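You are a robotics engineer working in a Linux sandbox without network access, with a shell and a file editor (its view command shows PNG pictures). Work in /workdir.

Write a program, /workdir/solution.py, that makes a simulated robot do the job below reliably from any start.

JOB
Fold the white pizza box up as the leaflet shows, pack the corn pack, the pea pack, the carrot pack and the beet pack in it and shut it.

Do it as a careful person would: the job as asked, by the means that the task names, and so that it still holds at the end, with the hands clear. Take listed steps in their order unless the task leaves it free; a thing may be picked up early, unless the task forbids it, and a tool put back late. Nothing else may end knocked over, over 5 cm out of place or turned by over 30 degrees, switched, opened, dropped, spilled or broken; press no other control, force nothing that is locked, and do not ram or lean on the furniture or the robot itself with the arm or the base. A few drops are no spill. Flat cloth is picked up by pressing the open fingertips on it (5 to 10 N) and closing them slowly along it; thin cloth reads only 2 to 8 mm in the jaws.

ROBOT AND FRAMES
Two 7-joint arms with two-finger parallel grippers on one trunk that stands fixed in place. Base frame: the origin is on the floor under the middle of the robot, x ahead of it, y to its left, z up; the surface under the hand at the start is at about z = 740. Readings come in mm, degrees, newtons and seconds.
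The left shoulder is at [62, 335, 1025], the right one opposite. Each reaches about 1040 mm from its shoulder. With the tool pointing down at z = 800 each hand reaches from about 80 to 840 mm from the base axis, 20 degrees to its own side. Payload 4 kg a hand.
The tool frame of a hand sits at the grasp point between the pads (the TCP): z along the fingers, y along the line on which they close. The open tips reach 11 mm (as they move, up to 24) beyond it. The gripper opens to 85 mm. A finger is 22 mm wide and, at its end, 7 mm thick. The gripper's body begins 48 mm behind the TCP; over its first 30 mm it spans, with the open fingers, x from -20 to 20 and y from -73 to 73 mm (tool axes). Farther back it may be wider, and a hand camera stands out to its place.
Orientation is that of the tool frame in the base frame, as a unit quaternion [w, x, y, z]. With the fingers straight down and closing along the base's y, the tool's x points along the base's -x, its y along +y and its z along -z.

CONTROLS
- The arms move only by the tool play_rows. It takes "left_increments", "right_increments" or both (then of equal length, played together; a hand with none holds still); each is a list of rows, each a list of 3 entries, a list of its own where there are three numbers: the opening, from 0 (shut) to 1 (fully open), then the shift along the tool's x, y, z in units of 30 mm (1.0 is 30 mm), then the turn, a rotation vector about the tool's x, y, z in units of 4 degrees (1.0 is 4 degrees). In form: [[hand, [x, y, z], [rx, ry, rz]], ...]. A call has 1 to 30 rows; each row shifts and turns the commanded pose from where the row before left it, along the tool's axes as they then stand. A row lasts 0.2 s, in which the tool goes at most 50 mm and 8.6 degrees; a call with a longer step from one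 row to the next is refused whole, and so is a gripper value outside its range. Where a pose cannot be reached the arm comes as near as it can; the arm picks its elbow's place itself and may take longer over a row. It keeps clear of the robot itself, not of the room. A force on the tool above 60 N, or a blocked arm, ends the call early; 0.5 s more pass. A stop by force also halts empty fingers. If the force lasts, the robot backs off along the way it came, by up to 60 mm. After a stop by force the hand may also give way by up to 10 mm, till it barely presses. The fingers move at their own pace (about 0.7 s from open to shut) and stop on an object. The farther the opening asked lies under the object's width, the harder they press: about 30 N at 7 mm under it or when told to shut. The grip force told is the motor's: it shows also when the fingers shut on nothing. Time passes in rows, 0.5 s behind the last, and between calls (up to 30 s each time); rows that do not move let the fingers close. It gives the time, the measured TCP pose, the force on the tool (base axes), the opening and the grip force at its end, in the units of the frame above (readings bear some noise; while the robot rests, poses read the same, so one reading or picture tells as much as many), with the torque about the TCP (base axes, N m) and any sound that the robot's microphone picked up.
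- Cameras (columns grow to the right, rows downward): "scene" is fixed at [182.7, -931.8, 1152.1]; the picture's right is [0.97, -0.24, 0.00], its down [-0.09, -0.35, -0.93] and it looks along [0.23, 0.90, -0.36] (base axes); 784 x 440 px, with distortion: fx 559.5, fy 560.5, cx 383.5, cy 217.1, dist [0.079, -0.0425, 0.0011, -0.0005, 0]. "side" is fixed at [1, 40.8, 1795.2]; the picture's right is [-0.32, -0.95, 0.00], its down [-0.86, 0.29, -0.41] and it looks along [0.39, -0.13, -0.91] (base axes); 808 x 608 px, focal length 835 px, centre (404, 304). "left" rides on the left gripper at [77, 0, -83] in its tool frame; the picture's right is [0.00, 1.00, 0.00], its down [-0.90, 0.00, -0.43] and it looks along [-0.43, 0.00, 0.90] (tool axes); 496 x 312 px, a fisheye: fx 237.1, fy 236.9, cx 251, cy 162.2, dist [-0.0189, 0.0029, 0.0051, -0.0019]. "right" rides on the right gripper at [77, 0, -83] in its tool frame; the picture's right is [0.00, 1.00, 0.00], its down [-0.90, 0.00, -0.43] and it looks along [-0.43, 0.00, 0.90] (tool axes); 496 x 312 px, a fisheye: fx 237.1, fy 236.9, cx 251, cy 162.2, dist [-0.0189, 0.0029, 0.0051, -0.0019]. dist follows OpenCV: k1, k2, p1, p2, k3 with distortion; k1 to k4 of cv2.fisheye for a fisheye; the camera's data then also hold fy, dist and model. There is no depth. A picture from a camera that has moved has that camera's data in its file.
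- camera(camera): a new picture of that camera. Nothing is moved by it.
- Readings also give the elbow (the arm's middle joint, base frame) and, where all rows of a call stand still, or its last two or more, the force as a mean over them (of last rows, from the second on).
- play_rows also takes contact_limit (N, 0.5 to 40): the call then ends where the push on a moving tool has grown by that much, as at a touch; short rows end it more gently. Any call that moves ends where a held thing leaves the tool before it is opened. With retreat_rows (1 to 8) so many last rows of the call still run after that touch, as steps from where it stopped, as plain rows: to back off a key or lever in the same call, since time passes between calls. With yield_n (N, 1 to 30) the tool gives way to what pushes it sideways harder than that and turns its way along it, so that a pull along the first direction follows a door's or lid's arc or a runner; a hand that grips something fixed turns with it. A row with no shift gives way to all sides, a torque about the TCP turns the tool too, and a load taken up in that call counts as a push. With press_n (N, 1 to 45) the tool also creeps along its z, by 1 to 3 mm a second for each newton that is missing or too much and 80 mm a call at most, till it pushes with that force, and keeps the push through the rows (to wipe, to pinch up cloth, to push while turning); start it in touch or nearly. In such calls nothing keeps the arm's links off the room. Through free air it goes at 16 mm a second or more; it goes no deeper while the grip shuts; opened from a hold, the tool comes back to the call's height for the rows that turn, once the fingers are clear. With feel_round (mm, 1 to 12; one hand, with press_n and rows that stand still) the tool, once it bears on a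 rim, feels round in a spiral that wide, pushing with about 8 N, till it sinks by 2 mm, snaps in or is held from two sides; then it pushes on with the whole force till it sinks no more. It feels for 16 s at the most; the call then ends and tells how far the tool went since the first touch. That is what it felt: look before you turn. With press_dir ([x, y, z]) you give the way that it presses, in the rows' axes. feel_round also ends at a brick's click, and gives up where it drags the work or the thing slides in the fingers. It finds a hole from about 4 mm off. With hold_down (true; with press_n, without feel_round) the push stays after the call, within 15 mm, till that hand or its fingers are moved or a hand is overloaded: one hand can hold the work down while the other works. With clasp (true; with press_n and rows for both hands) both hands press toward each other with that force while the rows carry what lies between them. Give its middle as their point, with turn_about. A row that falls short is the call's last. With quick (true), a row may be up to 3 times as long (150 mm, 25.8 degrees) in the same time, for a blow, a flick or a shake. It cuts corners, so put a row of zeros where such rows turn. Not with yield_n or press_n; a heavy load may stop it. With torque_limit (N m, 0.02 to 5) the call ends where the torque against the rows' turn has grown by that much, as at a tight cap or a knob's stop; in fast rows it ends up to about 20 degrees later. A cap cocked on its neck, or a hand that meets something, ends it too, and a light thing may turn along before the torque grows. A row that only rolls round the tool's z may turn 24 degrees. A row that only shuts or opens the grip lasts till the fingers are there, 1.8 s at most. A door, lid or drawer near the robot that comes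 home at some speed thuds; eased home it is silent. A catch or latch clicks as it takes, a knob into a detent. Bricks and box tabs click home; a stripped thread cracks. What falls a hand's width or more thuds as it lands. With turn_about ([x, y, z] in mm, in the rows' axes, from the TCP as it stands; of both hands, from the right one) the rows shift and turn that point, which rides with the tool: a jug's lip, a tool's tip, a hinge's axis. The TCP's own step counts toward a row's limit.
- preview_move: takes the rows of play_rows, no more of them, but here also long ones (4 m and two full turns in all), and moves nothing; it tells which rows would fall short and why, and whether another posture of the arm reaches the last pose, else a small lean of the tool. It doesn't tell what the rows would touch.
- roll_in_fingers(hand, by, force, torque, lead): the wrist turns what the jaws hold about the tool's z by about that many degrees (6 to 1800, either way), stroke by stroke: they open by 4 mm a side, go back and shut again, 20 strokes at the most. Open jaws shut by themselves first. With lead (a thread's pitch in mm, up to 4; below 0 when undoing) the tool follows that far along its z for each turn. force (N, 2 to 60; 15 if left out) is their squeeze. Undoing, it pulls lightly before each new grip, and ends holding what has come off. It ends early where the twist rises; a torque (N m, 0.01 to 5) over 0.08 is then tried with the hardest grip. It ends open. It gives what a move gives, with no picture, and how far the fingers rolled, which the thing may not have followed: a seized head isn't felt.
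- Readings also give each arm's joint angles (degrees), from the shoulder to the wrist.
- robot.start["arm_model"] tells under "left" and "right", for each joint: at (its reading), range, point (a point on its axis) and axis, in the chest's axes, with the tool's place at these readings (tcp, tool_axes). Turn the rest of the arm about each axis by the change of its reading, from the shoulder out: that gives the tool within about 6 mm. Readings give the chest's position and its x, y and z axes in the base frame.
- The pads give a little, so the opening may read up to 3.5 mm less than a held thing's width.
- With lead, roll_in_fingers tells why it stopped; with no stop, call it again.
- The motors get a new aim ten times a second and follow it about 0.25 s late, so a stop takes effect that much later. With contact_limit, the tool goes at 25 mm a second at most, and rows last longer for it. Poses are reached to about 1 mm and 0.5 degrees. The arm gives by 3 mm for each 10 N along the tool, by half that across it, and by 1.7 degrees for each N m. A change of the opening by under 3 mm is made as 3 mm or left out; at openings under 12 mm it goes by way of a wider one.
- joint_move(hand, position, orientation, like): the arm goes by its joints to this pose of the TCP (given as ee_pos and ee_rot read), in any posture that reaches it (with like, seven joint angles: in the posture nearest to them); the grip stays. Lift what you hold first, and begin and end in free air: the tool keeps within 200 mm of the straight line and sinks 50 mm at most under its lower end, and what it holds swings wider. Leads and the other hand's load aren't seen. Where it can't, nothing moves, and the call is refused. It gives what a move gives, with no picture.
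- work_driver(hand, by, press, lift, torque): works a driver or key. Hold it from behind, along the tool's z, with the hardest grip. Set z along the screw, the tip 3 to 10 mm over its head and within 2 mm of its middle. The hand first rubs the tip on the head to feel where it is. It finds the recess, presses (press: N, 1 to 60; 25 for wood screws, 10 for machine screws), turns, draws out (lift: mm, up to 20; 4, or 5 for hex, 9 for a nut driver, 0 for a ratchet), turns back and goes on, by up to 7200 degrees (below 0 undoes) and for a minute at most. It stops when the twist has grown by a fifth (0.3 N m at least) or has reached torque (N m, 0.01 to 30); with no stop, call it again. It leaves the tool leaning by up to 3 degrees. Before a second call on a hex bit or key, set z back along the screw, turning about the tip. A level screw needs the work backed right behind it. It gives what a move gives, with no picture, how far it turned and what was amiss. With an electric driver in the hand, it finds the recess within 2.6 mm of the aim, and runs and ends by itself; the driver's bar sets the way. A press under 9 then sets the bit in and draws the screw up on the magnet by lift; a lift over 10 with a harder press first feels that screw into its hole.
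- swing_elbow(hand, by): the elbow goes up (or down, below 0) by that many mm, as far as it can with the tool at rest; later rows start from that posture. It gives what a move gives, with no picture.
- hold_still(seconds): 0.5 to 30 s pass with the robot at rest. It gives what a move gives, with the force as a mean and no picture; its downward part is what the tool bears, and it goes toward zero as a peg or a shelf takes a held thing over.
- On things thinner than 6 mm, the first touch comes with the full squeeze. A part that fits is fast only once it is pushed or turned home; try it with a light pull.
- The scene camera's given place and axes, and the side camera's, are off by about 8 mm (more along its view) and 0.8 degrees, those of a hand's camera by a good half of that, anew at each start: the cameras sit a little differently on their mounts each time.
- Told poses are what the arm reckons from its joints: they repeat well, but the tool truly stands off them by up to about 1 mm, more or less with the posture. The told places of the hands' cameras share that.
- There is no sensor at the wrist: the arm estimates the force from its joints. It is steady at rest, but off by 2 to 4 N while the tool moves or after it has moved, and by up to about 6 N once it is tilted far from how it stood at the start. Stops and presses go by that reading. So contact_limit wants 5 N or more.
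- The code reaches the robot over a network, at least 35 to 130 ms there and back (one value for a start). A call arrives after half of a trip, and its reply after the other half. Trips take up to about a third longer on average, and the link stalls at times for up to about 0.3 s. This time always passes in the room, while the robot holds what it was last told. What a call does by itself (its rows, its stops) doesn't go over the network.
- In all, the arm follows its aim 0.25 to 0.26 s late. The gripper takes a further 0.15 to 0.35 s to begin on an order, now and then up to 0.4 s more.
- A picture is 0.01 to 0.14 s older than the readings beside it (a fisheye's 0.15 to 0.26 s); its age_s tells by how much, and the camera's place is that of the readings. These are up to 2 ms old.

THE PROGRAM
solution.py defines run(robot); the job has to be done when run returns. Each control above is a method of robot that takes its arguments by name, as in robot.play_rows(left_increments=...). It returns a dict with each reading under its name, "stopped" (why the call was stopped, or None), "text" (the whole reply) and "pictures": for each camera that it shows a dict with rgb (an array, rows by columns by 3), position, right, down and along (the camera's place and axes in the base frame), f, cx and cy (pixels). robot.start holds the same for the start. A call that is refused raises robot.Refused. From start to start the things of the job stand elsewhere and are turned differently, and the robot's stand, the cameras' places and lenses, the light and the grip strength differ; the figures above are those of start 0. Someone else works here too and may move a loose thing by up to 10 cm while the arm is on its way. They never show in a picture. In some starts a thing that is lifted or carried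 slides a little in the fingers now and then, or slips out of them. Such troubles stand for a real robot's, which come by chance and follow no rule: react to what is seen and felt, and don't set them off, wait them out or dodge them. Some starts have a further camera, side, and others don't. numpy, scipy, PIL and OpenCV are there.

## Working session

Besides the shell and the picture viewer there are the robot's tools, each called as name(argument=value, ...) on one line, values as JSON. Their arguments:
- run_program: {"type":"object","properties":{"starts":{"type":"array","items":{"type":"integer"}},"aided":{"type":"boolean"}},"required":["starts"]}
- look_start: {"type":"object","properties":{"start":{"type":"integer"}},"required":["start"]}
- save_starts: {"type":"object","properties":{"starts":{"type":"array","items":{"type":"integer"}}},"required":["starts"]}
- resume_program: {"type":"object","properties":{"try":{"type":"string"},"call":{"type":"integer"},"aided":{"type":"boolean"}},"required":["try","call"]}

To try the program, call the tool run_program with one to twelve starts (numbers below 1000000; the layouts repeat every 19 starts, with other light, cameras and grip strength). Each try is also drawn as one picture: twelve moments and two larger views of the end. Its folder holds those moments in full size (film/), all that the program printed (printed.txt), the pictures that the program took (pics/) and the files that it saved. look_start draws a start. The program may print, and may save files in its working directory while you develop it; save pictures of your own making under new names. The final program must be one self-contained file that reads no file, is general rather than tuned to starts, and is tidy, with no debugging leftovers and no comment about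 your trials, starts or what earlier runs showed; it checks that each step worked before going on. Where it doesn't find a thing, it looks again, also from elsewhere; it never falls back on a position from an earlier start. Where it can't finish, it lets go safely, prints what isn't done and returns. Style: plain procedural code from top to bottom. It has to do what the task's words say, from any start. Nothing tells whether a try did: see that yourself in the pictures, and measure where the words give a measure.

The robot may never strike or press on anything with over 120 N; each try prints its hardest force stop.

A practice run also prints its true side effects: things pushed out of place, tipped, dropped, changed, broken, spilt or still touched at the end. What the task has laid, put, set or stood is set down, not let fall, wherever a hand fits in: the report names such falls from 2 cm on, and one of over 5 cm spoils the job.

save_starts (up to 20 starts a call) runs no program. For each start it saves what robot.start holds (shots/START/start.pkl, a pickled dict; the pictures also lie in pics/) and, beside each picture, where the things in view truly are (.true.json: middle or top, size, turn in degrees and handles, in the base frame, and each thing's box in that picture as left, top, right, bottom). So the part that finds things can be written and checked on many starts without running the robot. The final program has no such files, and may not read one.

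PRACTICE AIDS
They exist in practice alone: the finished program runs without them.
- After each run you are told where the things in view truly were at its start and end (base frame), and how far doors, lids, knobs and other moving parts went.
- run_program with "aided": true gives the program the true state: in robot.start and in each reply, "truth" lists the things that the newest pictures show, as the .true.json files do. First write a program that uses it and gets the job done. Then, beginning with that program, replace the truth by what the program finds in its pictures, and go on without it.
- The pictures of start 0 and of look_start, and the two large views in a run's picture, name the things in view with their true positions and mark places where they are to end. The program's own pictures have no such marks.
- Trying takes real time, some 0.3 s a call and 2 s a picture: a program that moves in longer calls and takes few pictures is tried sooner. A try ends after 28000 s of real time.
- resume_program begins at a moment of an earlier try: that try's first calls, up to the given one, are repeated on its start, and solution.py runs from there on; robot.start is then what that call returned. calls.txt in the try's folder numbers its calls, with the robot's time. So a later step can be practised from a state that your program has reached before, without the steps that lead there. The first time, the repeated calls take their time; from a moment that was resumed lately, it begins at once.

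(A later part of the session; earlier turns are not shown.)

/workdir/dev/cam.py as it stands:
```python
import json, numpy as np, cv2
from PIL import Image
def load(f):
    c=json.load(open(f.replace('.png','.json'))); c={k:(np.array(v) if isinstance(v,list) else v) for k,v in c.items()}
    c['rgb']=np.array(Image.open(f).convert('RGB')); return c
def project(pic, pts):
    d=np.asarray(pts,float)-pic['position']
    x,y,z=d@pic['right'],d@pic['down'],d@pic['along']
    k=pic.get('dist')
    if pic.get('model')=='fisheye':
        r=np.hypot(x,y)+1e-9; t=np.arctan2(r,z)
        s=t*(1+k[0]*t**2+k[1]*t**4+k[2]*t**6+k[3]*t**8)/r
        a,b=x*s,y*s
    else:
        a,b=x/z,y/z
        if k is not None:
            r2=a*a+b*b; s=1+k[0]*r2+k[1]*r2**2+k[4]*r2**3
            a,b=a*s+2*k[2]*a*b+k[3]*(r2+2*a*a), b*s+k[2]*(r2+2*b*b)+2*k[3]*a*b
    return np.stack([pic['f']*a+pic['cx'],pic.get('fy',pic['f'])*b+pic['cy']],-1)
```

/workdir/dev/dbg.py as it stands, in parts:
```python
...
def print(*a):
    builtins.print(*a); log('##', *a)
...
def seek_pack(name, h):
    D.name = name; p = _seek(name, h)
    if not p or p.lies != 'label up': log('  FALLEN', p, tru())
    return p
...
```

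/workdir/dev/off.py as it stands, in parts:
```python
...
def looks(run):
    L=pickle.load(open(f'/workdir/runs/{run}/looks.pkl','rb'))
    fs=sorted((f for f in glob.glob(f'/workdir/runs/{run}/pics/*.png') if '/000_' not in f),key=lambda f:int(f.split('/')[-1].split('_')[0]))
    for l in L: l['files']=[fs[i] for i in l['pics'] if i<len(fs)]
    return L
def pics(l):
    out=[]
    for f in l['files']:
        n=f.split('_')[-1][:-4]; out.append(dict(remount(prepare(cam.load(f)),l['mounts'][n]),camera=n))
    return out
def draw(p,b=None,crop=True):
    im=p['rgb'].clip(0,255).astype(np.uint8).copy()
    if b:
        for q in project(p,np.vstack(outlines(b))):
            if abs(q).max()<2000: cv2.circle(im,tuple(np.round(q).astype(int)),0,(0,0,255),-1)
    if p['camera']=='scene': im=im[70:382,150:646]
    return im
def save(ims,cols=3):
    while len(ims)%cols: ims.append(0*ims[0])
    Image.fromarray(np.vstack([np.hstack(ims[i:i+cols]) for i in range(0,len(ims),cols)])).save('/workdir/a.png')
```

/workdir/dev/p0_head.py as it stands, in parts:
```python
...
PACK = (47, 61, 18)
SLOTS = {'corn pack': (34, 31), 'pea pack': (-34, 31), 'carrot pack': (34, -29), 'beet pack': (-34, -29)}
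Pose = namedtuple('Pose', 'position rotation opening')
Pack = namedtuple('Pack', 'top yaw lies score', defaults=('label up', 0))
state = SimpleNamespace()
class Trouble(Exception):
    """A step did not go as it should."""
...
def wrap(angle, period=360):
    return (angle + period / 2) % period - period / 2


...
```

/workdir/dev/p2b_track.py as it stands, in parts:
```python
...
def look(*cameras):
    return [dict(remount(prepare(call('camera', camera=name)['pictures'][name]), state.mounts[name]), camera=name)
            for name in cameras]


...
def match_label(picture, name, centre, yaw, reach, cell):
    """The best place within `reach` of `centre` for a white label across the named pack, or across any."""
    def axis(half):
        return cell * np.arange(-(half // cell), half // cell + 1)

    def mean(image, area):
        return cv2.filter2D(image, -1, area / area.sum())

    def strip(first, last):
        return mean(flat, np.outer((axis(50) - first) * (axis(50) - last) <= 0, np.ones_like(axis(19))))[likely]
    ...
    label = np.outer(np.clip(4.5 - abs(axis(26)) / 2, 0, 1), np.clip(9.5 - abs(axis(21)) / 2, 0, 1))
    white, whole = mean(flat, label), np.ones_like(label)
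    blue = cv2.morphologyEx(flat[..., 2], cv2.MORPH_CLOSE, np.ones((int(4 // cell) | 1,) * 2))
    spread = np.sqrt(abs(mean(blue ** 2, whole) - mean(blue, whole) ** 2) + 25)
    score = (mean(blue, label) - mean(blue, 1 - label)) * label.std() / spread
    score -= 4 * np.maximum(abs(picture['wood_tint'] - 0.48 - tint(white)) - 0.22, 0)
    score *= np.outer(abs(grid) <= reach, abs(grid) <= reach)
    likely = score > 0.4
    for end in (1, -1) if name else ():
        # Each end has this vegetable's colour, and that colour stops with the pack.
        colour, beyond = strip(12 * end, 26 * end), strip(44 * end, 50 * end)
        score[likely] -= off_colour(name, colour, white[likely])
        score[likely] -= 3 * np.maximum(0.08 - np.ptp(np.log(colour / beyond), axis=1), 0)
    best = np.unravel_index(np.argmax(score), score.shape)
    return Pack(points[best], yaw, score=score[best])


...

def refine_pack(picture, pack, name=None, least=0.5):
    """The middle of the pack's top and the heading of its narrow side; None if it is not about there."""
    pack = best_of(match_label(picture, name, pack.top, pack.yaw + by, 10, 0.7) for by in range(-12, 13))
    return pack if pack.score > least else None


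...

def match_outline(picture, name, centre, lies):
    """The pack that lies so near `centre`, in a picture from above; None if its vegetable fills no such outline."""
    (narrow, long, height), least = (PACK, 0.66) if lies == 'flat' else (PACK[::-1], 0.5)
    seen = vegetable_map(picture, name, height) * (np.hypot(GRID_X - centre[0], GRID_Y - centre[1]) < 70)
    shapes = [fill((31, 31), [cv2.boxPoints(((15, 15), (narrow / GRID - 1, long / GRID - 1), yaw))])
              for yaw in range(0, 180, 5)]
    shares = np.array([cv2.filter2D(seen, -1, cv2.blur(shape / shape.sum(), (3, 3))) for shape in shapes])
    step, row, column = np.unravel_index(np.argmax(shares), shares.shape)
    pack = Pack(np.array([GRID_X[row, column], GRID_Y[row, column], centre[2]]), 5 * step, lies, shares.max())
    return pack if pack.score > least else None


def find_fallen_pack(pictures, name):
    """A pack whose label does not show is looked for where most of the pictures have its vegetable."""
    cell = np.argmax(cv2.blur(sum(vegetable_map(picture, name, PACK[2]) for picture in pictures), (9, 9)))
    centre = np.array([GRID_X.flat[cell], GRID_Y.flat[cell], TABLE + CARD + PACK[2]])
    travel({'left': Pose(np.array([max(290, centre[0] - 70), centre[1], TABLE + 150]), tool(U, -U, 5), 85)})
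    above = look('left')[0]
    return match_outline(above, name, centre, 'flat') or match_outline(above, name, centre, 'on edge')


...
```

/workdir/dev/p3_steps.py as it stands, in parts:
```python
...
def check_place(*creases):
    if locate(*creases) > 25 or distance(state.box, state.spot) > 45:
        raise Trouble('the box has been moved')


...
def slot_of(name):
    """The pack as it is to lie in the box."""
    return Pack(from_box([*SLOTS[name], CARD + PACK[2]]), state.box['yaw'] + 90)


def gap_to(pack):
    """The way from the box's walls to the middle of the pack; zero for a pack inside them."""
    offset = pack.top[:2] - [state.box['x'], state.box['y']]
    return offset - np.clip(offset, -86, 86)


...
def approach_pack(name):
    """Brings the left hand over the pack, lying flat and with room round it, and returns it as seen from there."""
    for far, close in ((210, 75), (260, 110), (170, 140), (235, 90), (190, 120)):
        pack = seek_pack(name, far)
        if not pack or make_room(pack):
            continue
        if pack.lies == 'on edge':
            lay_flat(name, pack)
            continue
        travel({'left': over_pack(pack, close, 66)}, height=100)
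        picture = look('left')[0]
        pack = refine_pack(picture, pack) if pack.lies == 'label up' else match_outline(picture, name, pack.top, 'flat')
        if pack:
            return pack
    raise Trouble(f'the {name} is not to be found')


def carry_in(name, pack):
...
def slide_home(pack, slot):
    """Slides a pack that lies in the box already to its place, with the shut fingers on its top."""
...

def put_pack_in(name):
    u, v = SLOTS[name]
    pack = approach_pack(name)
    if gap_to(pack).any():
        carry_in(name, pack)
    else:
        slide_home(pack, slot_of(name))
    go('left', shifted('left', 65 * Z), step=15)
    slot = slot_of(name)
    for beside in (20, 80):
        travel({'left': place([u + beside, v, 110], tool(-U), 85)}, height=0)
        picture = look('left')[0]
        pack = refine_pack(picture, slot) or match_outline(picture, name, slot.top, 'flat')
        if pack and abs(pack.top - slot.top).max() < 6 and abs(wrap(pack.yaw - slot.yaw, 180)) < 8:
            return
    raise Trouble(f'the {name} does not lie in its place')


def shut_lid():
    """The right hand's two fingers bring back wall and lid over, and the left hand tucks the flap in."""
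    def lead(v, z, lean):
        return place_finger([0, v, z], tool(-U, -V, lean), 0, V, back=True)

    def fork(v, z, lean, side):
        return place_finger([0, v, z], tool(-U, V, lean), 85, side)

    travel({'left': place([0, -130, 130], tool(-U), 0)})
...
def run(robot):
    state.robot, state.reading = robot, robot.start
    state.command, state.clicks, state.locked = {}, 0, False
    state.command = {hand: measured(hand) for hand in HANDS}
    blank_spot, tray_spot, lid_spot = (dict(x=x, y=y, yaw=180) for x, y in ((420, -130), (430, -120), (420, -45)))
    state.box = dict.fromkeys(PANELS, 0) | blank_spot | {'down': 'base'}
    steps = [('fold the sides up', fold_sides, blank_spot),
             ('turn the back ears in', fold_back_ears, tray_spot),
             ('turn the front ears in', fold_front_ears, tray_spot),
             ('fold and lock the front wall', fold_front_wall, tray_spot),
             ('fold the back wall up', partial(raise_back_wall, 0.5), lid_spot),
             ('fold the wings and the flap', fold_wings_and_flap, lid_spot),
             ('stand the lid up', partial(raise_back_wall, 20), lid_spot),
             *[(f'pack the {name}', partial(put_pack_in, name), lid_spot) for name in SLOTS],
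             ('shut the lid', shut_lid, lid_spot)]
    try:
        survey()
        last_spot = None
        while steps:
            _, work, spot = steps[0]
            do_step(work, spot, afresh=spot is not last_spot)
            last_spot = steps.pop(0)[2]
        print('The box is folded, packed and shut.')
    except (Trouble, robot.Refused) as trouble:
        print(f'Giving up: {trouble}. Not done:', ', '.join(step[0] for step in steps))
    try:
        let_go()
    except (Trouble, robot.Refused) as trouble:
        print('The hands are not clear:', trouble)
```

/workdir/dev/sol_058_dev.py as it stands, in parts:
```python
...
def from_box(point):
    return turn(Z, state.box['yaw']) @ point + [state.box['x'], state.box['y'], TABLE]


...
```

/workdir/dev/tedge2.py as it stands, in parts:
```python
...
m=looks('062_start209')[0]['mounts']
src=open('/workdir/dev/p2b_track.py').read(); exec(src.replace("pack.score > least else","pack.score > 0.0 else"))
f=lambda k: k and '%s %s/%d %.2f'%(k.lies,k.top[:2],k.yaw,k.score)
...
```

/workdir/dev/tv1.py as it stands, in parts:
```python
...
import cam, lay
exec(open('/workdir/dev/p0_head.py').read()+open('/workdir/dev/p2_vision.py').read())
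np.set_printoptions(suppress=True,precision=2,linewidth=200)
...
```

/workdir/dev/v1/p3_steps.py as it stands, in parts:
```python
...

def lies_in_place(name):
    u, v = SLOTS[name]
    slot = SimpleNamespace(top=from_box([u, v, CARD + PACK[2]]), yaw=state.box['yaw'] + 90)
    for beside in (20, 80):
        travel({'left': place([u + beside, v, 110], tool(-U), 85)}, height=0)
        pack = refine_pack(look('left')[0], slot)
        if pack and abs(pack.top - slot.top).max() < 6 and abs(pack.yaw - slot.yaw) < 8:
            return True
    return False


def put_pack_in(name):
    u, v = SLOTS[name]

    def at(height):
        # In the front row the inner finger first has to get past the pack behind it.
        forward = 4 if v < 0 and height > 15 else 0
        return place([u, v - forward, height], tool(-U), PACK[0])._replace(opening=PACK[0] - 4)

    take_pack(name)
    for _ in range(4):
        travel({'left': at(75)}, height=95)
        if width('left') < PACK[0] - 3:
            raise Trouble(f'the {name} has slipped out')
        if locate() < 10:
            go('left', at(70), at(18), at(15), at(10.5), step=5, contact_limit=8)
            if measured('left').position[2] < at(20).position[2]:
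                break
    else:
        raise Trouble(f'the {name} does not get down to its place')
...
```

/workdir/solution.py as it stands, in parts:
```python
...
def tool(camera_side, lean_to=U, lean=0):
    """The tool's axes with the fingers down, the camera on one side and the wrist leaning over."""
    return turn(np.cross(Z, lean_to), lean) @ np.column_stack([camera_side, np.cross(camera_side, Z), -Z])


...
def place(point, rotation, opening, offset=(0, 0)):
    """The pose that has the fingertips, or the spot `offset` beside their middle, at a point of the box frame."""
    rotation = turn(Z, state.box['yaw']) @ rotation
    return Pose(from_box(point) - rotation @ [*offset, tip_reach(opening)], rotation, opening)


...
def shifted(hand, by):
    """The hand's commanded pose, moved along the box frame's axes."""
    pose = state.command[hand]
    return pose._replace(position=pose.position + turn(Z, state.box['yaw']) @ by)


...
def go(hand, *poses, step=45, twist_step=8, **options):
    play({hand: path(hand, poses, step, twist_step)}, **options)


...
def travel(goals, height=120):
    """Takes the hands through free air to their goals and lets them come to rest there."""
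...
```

```bash
cd /workdir && ./lg 209 | grep '##\|lay_flat\|STOP\|slide_home:[5-9]' | cut -c1-130 | head -50
```

```text
778 1261s slide_home:5 L tip -41,-20,21 F -1,0,1 w0.0  
779 1262s slide_home:5 L tip -40,-21,21 F -1,-0,3 w0.0 beet=460,-26,752/89/180 
780 1262s slide_home:5 L tip -40,-21,21 F -0,-1,5 w0.0  
781 1264s slide_home:8 L tip -34,-29,21 F -1,2,4 w0.0 beet=454,-17,752/89/180 
## ok [32. 35. 12.] [-35.  33.  12.] [ 36. -27.  12.] [-34. -28.  12.]
808 1310s run:14 L tip -33,-28,15 F 0,-1,-0 w54.3 pea =455,-78,752/-89/0 STOP stopped in row 10 (left hand): the force on the tool
## DROP -20 0 25 -> [-20.3   0.9  30. ] 114.0 180
837 1358s slide_home:4 L tip -13,4,39 F 0,-1,1 w0.0  STOP stopped in row 11 (left hand): the force on the tool changed by as much 
838 1358s slide_home:5 L tip -13,5,39 F 0,-1,2 w0.0 beet=441,-45,770/114/180 
839 1359s slide_home:5 L tip -13,5,39 F 1,-2,4 w0.0  
840 1360s slide_home:5 L tip -13,5,39 F 1,-2,4 w0.0  
841 1364s slide_home:8 L tip -34,-28,36 F -0,0,0 w0.0 beet=448,-26,761/98/157 
## Setback: the beet pack does not lie in its place
873 1410s slide_home:5 L tip -24,-20,21 F -0,-0,-1 w0.0  
874 1411s slide_home:5 L tip -24,-20,21 F 1,-1,2 w0.0  
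875 1412s slide_home:5 L tip -24,-20,21 F 1,-2,4 w0.0  
876 1414s slide_home:8 L tip -34,-26,21 F 2,2,3 w0.0 beet=456,-19,752/94/180 
## ok [32. 35. 12.] [-35.  32.  12.] [ 36. -27.  12.] [-36. -26.  12.]
## FAILED the beet pack is not to be found
```

```bash
cd /workdir && ./lg 209 | sed -n '/^876/,/FAILED/p' | grep -v seek_pack | cut -c1-110 | head -24; python3 - <<'E'
exec(open('/workdir/dev/off.py').read())
L=[l for l in looks('068_start209') if l['kind']=='pack' and l['call']>880]
save([draw(pics(l)[-1]) for l in L[:6]],3)
E
```

```text
876 1414s slide_home:8 L tip -34,-26,21 F 2,2,3 w0.0 beet=456,-19,752/94/180 
877 1416s put_pack_in:7 L tip -34,-29,83 F 1,-0,-1 w0.0 beet=456,-18,752/94/180 
878 1417s put_pack_in:10 L tip -13,-29,111 F 1,0,-1 w85.3  
  PACK 34 beet pack None None 
## ok [32. 35. 12.] [-35.  32.  12.] [ 36. -27.  12.] [-36. -26.  12.]
  PACK 35 beet pack None None 
  PACK 36 beet pack None None 
  PACK 37 beet pack 457.2,-16.8/93 s0.78 err 1.2,1.2/-1 
886 1431s approach_pack:9 L tip -38,-27,83 F 0,1,-1 w66.3  
  PACK 38 beet pack None None 
  PACK 39 beet pack None None 
  PACK 40 beet pack None None 
  PACK 41 beet pack 457.0,-16.6/92 s0.70 err 1.0,1.4/-2 
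894 1445s approach_pack:9 L tip -37,-29,117 F 1,1,-0 w66.3  
  PACK 42 beet pack None None 
  PACK 43 beet pack None None 
  PACK 44 beet pack None None 
  PACK 45 beet pack 458.9,-16.0/91 s0.85 err 2.9,2.0/-3 
902 1458s approach_pack:9 L tip -39,-28,147 F 0,0,-1 w66.3  
  PACK 46 beet pack None None 
  PACK 47 beet pack None None 
  PACK 48 beet pack None None 
  PACK 49 beet pack 457.0,-16.4/92 s0.73 err 1.0,1.6/-2 
910 1472s approach_pack:9 L tip -38,-28,98 F 1,-0,-0 w66.3  
```

View /workdir/a.png

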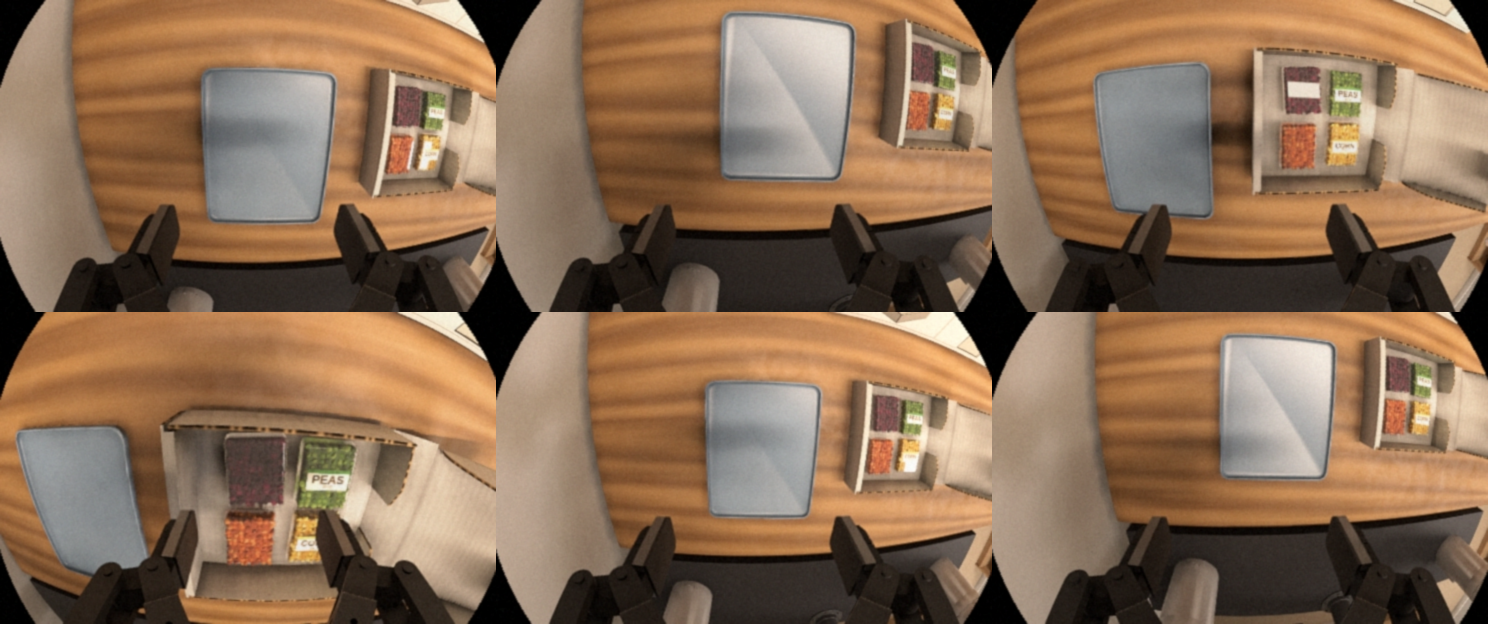

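```bash
cd /workdir && cat > dev/tin.py <<'E'
exec(open('/workdir/dev/off.py').read())
for run in sorted(glob.glob('/workdir/runs/058*')+glob.glob('/workdir/runs/04[239]*')):
    out=[]; last=None
    for l in looks(run.split('/')[-1]):
        if l['kind']!='pack' or not l['files']: continue
        n=l['near']; n=Pack(n[0].top,n[0].yaw) if hasattr(n[0],'top') else Pack(np.array(n[0],float),n[1])
        state.box=l['before']
        if np.linalg.norm(n.top[:2]-from_box([*SLOTS[l['name']],0])[:2])>1: continue
        p=pics(l)[-1]; k=refine_pack(p,n,l['name'],-9); o=match_outline(p,l['name'],n.top,'flat')
        wrong=max(refine_pack(p,n,m,-9).score for m in SLOTS if m!=l['name'])
        out.append('%s %.2f(%.2f) o%.2f %+.0f,%+.0f/%d |'%(l['name'][:2],k.score,wrong,o.score if o else 0,*(k.top-n.top)[:2],k.yaw-n.yaw))
    print(run[-3:],*out)
E
python3 dev/tin.py
```

```text
t12 co 0.84(0.40) o0.85 +1,-1/0 | ca 0.85(0.40) o0.87 +1,-1/1 | be 0.83(0.40) o0.80 +1,-0/0 |
t13 co 0.67(0.40) o0.69 +2,+1/-2 | pe 0.53(0.40) o0.69 +5,-0/1 |
t15 co 0.83(0.40) o0.88 +1,-1/1 | ca 0.85(0.40) o0.81 +1,+0/3 |
t16 co 0.85(0.40) o0.82 +1,+1/2 | be 0.84(0.40) o0.78 -1,+1/0 |
112 co 0.88(0.40) o0.86 +1,-0/1 | pe 0.87(0.40) o0.84 +1,-1/0 | ca 0.87(0.40) o0.85 +1,-1/2 | be 0.86(0.40) o0.85 +1,-0/1 |
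113 co 0.87(0.40) o0.86 -1,+0/0 | pe 0.85(0.40) o0.85 +0,+0/1 | ca 0.87(0.40) o0.86 +0,+1/2 | be 0.84(0.40) o0.85 -2,+1/1 |
114 co 0.86(0.40) o0.85 +0,+1/1 | pe 0.85(0.40) o0.80 +1,+1/0 | ca 0.86(0.40) o0.86 +1,-0/1 | be 0.83(0.40) o0.80 +0,+0/0 |
115 co 0.84(0.40) o0.83 +1,-0/1 | pe 0.82(0.40) o0.79 +0,+1/1 | ca 0.85(0.40) o0.89 +1,+1/1 | be 0.81(0.40) o0.82 +1,+1/0 |
116 co 0.85(0.40) o0.87 +1,-0/1 | pe 0.86(0.40) o0.85 +1,-0/1 | ca 0.86(0.40) o0.87 +1,-1/2 | be 0.84(0.40) o0.86 +1,-0/1 |
117 co 0.86(0.40) o0.87 +1,-1/0 | pe 0.86(0.40) o0.83 -3,-1/0 | ca 0.86(0.40) o0.88 +1,+0/1 | be 0.85(0.40) o0.81 +1,+1/0 |
118 co 0.85(0.40) o0.85 +0,-1/2 | pe 0.84(0.40) o0.83 +1,+1/0 | ca 0.86(0.40) o0.86 +1,-1/1 | be 0.85(0.40) o0.82 +1,+1/0 |
119 co 0.86(0.40) o0.85 +1,+0/2 | pe 0.84(0.40) o0.80 +1,+1/1 | ca 0.86(0.40) o0.85 -0,+1/1 | be 0.86(0.40) o0.76 -0,+1/0 |
120 co 0.86(0.40) o0.83 +1,-1/2 | pe 0.85(0.40) o0.85 +1,-1/-1 | ca 0.85(0.40) o0.82 +1,-0/0 | be 0.83(0.40) o0.79 +1,+0/2 |
121 co 0.82(0.40) o0.84 -0,+1/1 | pe 0.80(0.40) o0.79 +1,+1/-1 | ca 0.84(0.40) o0.81 +0,+0/1 | be 0.83(0.40) o0.71 +0,-1/0 |
123
125 co 0.85(0.40) o0.85 +0,+0/1 | pe 0.82(0.40) o0.77 +1,+0/0 | ca 0.86(0.40) o0.81 -1,-0/2 | be 0.64(0.40) o0.75 +1,+0/1 |
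128 co 0.87(0.40) o0.82 +1,+0/1 | pe 0.87(0.40) o0.81 +1,+1/-1 | ca 0.88(0.40) o0.83 +1,+1/1 | be 0.87(0.40) o0.86 +1,+0/1 |
200 co 0.85(0.40) o0.84 +0,-1/0 | pe 0.82(0.40) o0.80 -1,-0/0 | ca 0.85(0.40) o0.83 +1,+0/1 | be 0.81(0.40) o0.76 -1,-0/0 |
201 co 0.86(0.40) o0.82 +1,+1/1 | pe 0.83(0.40) o0.78 -0,+1/1 | ca 0.86(0.40) o0.00 +1,+0/1 | be 0.81(0.40) o0.70 +0,+0/0 |
202 co 0.83(0.40) o0.86 +1,-1/1 | pe 0.80(0.40) o0.84 +1,+1/0 | ca 0.85(0.40) o0.81 +1,+0/1 | be 0.81(0.40) o0.82 +1,-1/1 |
203 co 0.84(0.40) o0.93 +2,+1/2 | pe 0.83(0.40) o0.86 +2,+1/-1 | ca 0.84(0.40) o0.92 -3,+1/2 | be 0.82(0.40) o0.78 +0,+1/-1 |
204 co 0.86(0.40) o0.85 +0,+0/0 | pe 0.86(0.40) o0.87 +1,+1/-1 | ca 0.87(0.40) o0.88 +1,+0/1 | be 0.86(0.40) o0.83 +1,+1/0 |
205 co 0.82(0.40) o0.82 +1,-0/0 | pe 0.79(0.40) o0.80 +1,-1/0 | ca 0.84(0.40) o0.73 -1,-0/1 | be 0.68(0.40) o0.71 +0,+0/2 |
206 co 0.84(0.40) o0.89 +1,-1/1 | pe 0.83(0.40) o0.86 +1,-1/-1 | ca 0.87(0.40) o0.86 +1,-1/1 | be 0.82(0.40) o0.79 +1,+1/1 |
207 co 0.87(0.40) o0.83 +1,-0/0 | pe 0.86(0.40) o0.82 +1,-0/0 | ca 0.88(0.40) o0.82 +1,+0/1 | be 0.83(0.40) o0.79 +1,-1/1 |
208 co 0.85(0.40) o0.87 +0,+0/3 | pe 0.85(0.40) o0.79 +0,+0/-1 | ca 0.87(0.40) o0.88 +1,-0/0 | be 0.79(0.40) o0.81 +0,-1/1 |
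209 co 0.82(0.40) o0.82 +1,+0/1 | pe 0.84(0.40) o0.81 +1,-0/0 | ca 0.86(0.40) o0.80 +1,+0/1 | be 0.82(0.40) o0.78 +1,+0/2 |
```

```bash
cd /workdir && python3 - <<'E'
def edit(p, *pairs):
    s=open(p).read()
    for a,b in pairs:
        assert s.count(a)==1,(a,s.count(a))
        s=s.replace(a,b)
    open(p,'w').write(s)
edit('/workdir/dev/p0_head.py',("Pack = namedtuple('Pack', 'top yaw lies score', defaults=('label up', 0))","Pack = namedtuple('Pack', 'top yaw score on_edge', defaults=(0, False))"))
edit('/workdir/dev/p2b_track.py',
("for a white label across the named pack, or across any.","for a white label across the named pack."),
("for end in (1, -1) if name else ():","for end in (1, -1):"),
("return Pack(points[best], yaw, score=score[best])","return Pack(points[best], yaw, score[best])"),
("def refine_pack(picture, pack, name=None, least=0.5):","def refine_pack(picture, pack, name, least):"),
("def match_outline(picture, name, centre, lies):","def match_outline(picture, name, centre, on_edge=False):"),
("The pack that lies so near `centre`, in a picture from above; None if its vegetable fills no such outline.","The pack near `centre` in a picture from above; None if its vegetable does not fill a pack's outline."),
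("(PACK, 0.66) if lies == 'flat' else (PACK[::-1], 0.5)","(PACK[::-1], 0.5) if on_edge else (PACK, 0.66)"),
("5 * step, lies, shares.max())","5 * step, shares.max(), on_edge)"),
("match_outline(above, name, centre, 'flat') or match_outline(above, name, centre, 'on edge')","match_outline(above, name, centre) or match_outline(above, name, centre, on_edge=True)"),
("def find_fallen_pack(",'''def measure_pack(name, expected):
    """The flat pack as the left hand's camera sees it, by its label or else by its outline; None if it is not there."""
    picture = look('left')[0]
    return refine_pack(picture, expected, name, 0.5) or match_outline(picture, name, expected.top)


def find_fallen_pack('''))
p='/workdir/dev/p3_steps.py'
s=open(p).read()
a=s.index('def put_pack_in'); b=s.index('def shut_lid')
s=s[:a]+'''def lies_in_place(name):
    (u, v), slot = SLOTS[name], slot_of(name)
    for beside in (20, 80):
        travel({'left': place([u + beside, v, 110], tool(-U), 85)}, height=0)
        pack = measure_pack(name, slot)
        if pack and np.all(abs(pack.top - slot.top)[:2] < (6, 9)) and abs(wrap(pack.yaw - slot.yaw, 180)) < 8:
            return True
    return False


def put_pack_in(name):
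    pack = approach_pack(name)
    if gap_to(pack).any():
        carry_in(name, pack)
    else:
        slide_home(pack, slot_of(name))
    go('left', shifted('left', 65 * Z), step=15)
    if not lies_in_place(name):
        raise Trouble(f'the {name} does not lie in its place')


def check_packs():
    check_place()
    for name in SLOTS:
        if not lies_in_place(name):
            put_pack_in(name)


'''+s[b:]
open(p,'w').write(s)
edit(p,("""        picture = look('left')[0]
        pack = refine_pack(picture, pack) if pack.lies == 'label up' else match_outline(picture, name, pack.top, 'flat')
""","""        pack = measure_pack(name, pack)
"""),("if pack.lies == 'on edge':","if pack.on_edge:"),
("""             ('shut the lid', shut_lid, lid_spot)]""","""             ('make sure that all packs are in', check_packs, lid_spot),
             ('shut the lid', shut_lid, lid_spot)]"""))
edit('/workdir/dev/dbg.py',("if not p or p.lies != 'label up': log","if not p or p.on_edge or p.top[0] % 4 == 0: log"))
E
./mk final; awk 'length>120{print FILENAME": "FNR}' solution.py; python3 -m pyflakes solution.py 2>&1 | head; ./mk; cat ru
```

```text
1258 solution.py
python3.13: No module named pyflakes
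1337 solution.py
#!/usr/bin/env python3
import sys,glob,re,collections,math
F=collections.defaultdict(list)
for pre in sys.argv[1:]:
  for f in sorted(glob.glob(f'/workdir/runs/{pre}*/log.txt')):
    L=open(f).read().splitlines(); out=[]; cnt=collections.defaultdict(list); n=f.split('start')[1].split('/')[0]
    for l in L:
        m=re.match(r'  LOOK (\d+) \S+ moved (\S+) ?(\w+:\S+)?',l)
        if m:
            if m[3]: k,v=m[3].split(':'); cnt[k].append(v)
            if float(m[2])>20: out.append('L%s mv%s'%(m[1],m[2]))
        m=re.match(r'  PACK (\d+) (\w+) pack (None|\S+ s(\S+))',l)
        if m and (not m[4] or float(m[4])<0.7): out.append('%s %s'%(m[2],m[4]))
        if 'out of reach' in l: out.append(' '.join(l.split()[:3])+' REACH')
        for h,a in re.findall(r'([LR]) tip \S+ F (\S+)',l): F[l.split()[2]+h].append((round(math.hypot(*map(float,a.split(',')))),n))
    T='\n'.join(L)
    print(n,'drags',T.count('drag:'),'elbow',max(map(int,re.findall(r'ELBOW (\d+)',T)),default=0),'tabcalls',T.count('press_tabs'),'LID',cnt['LID'],*['%s:%s'%(k,','.join(v)) for k,v in cnt.items() if len(v)>2+2*(k=='BW')],'|','; '.join(out))
print('force outliers:',*['%s %d@%s(med %d)'%(k,*max(v),sorted(v)[len(v)//2][0]) for k,v in F.items() if max(v)[0]>sorted(v)[len(v)*3//4][0]+8])
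```

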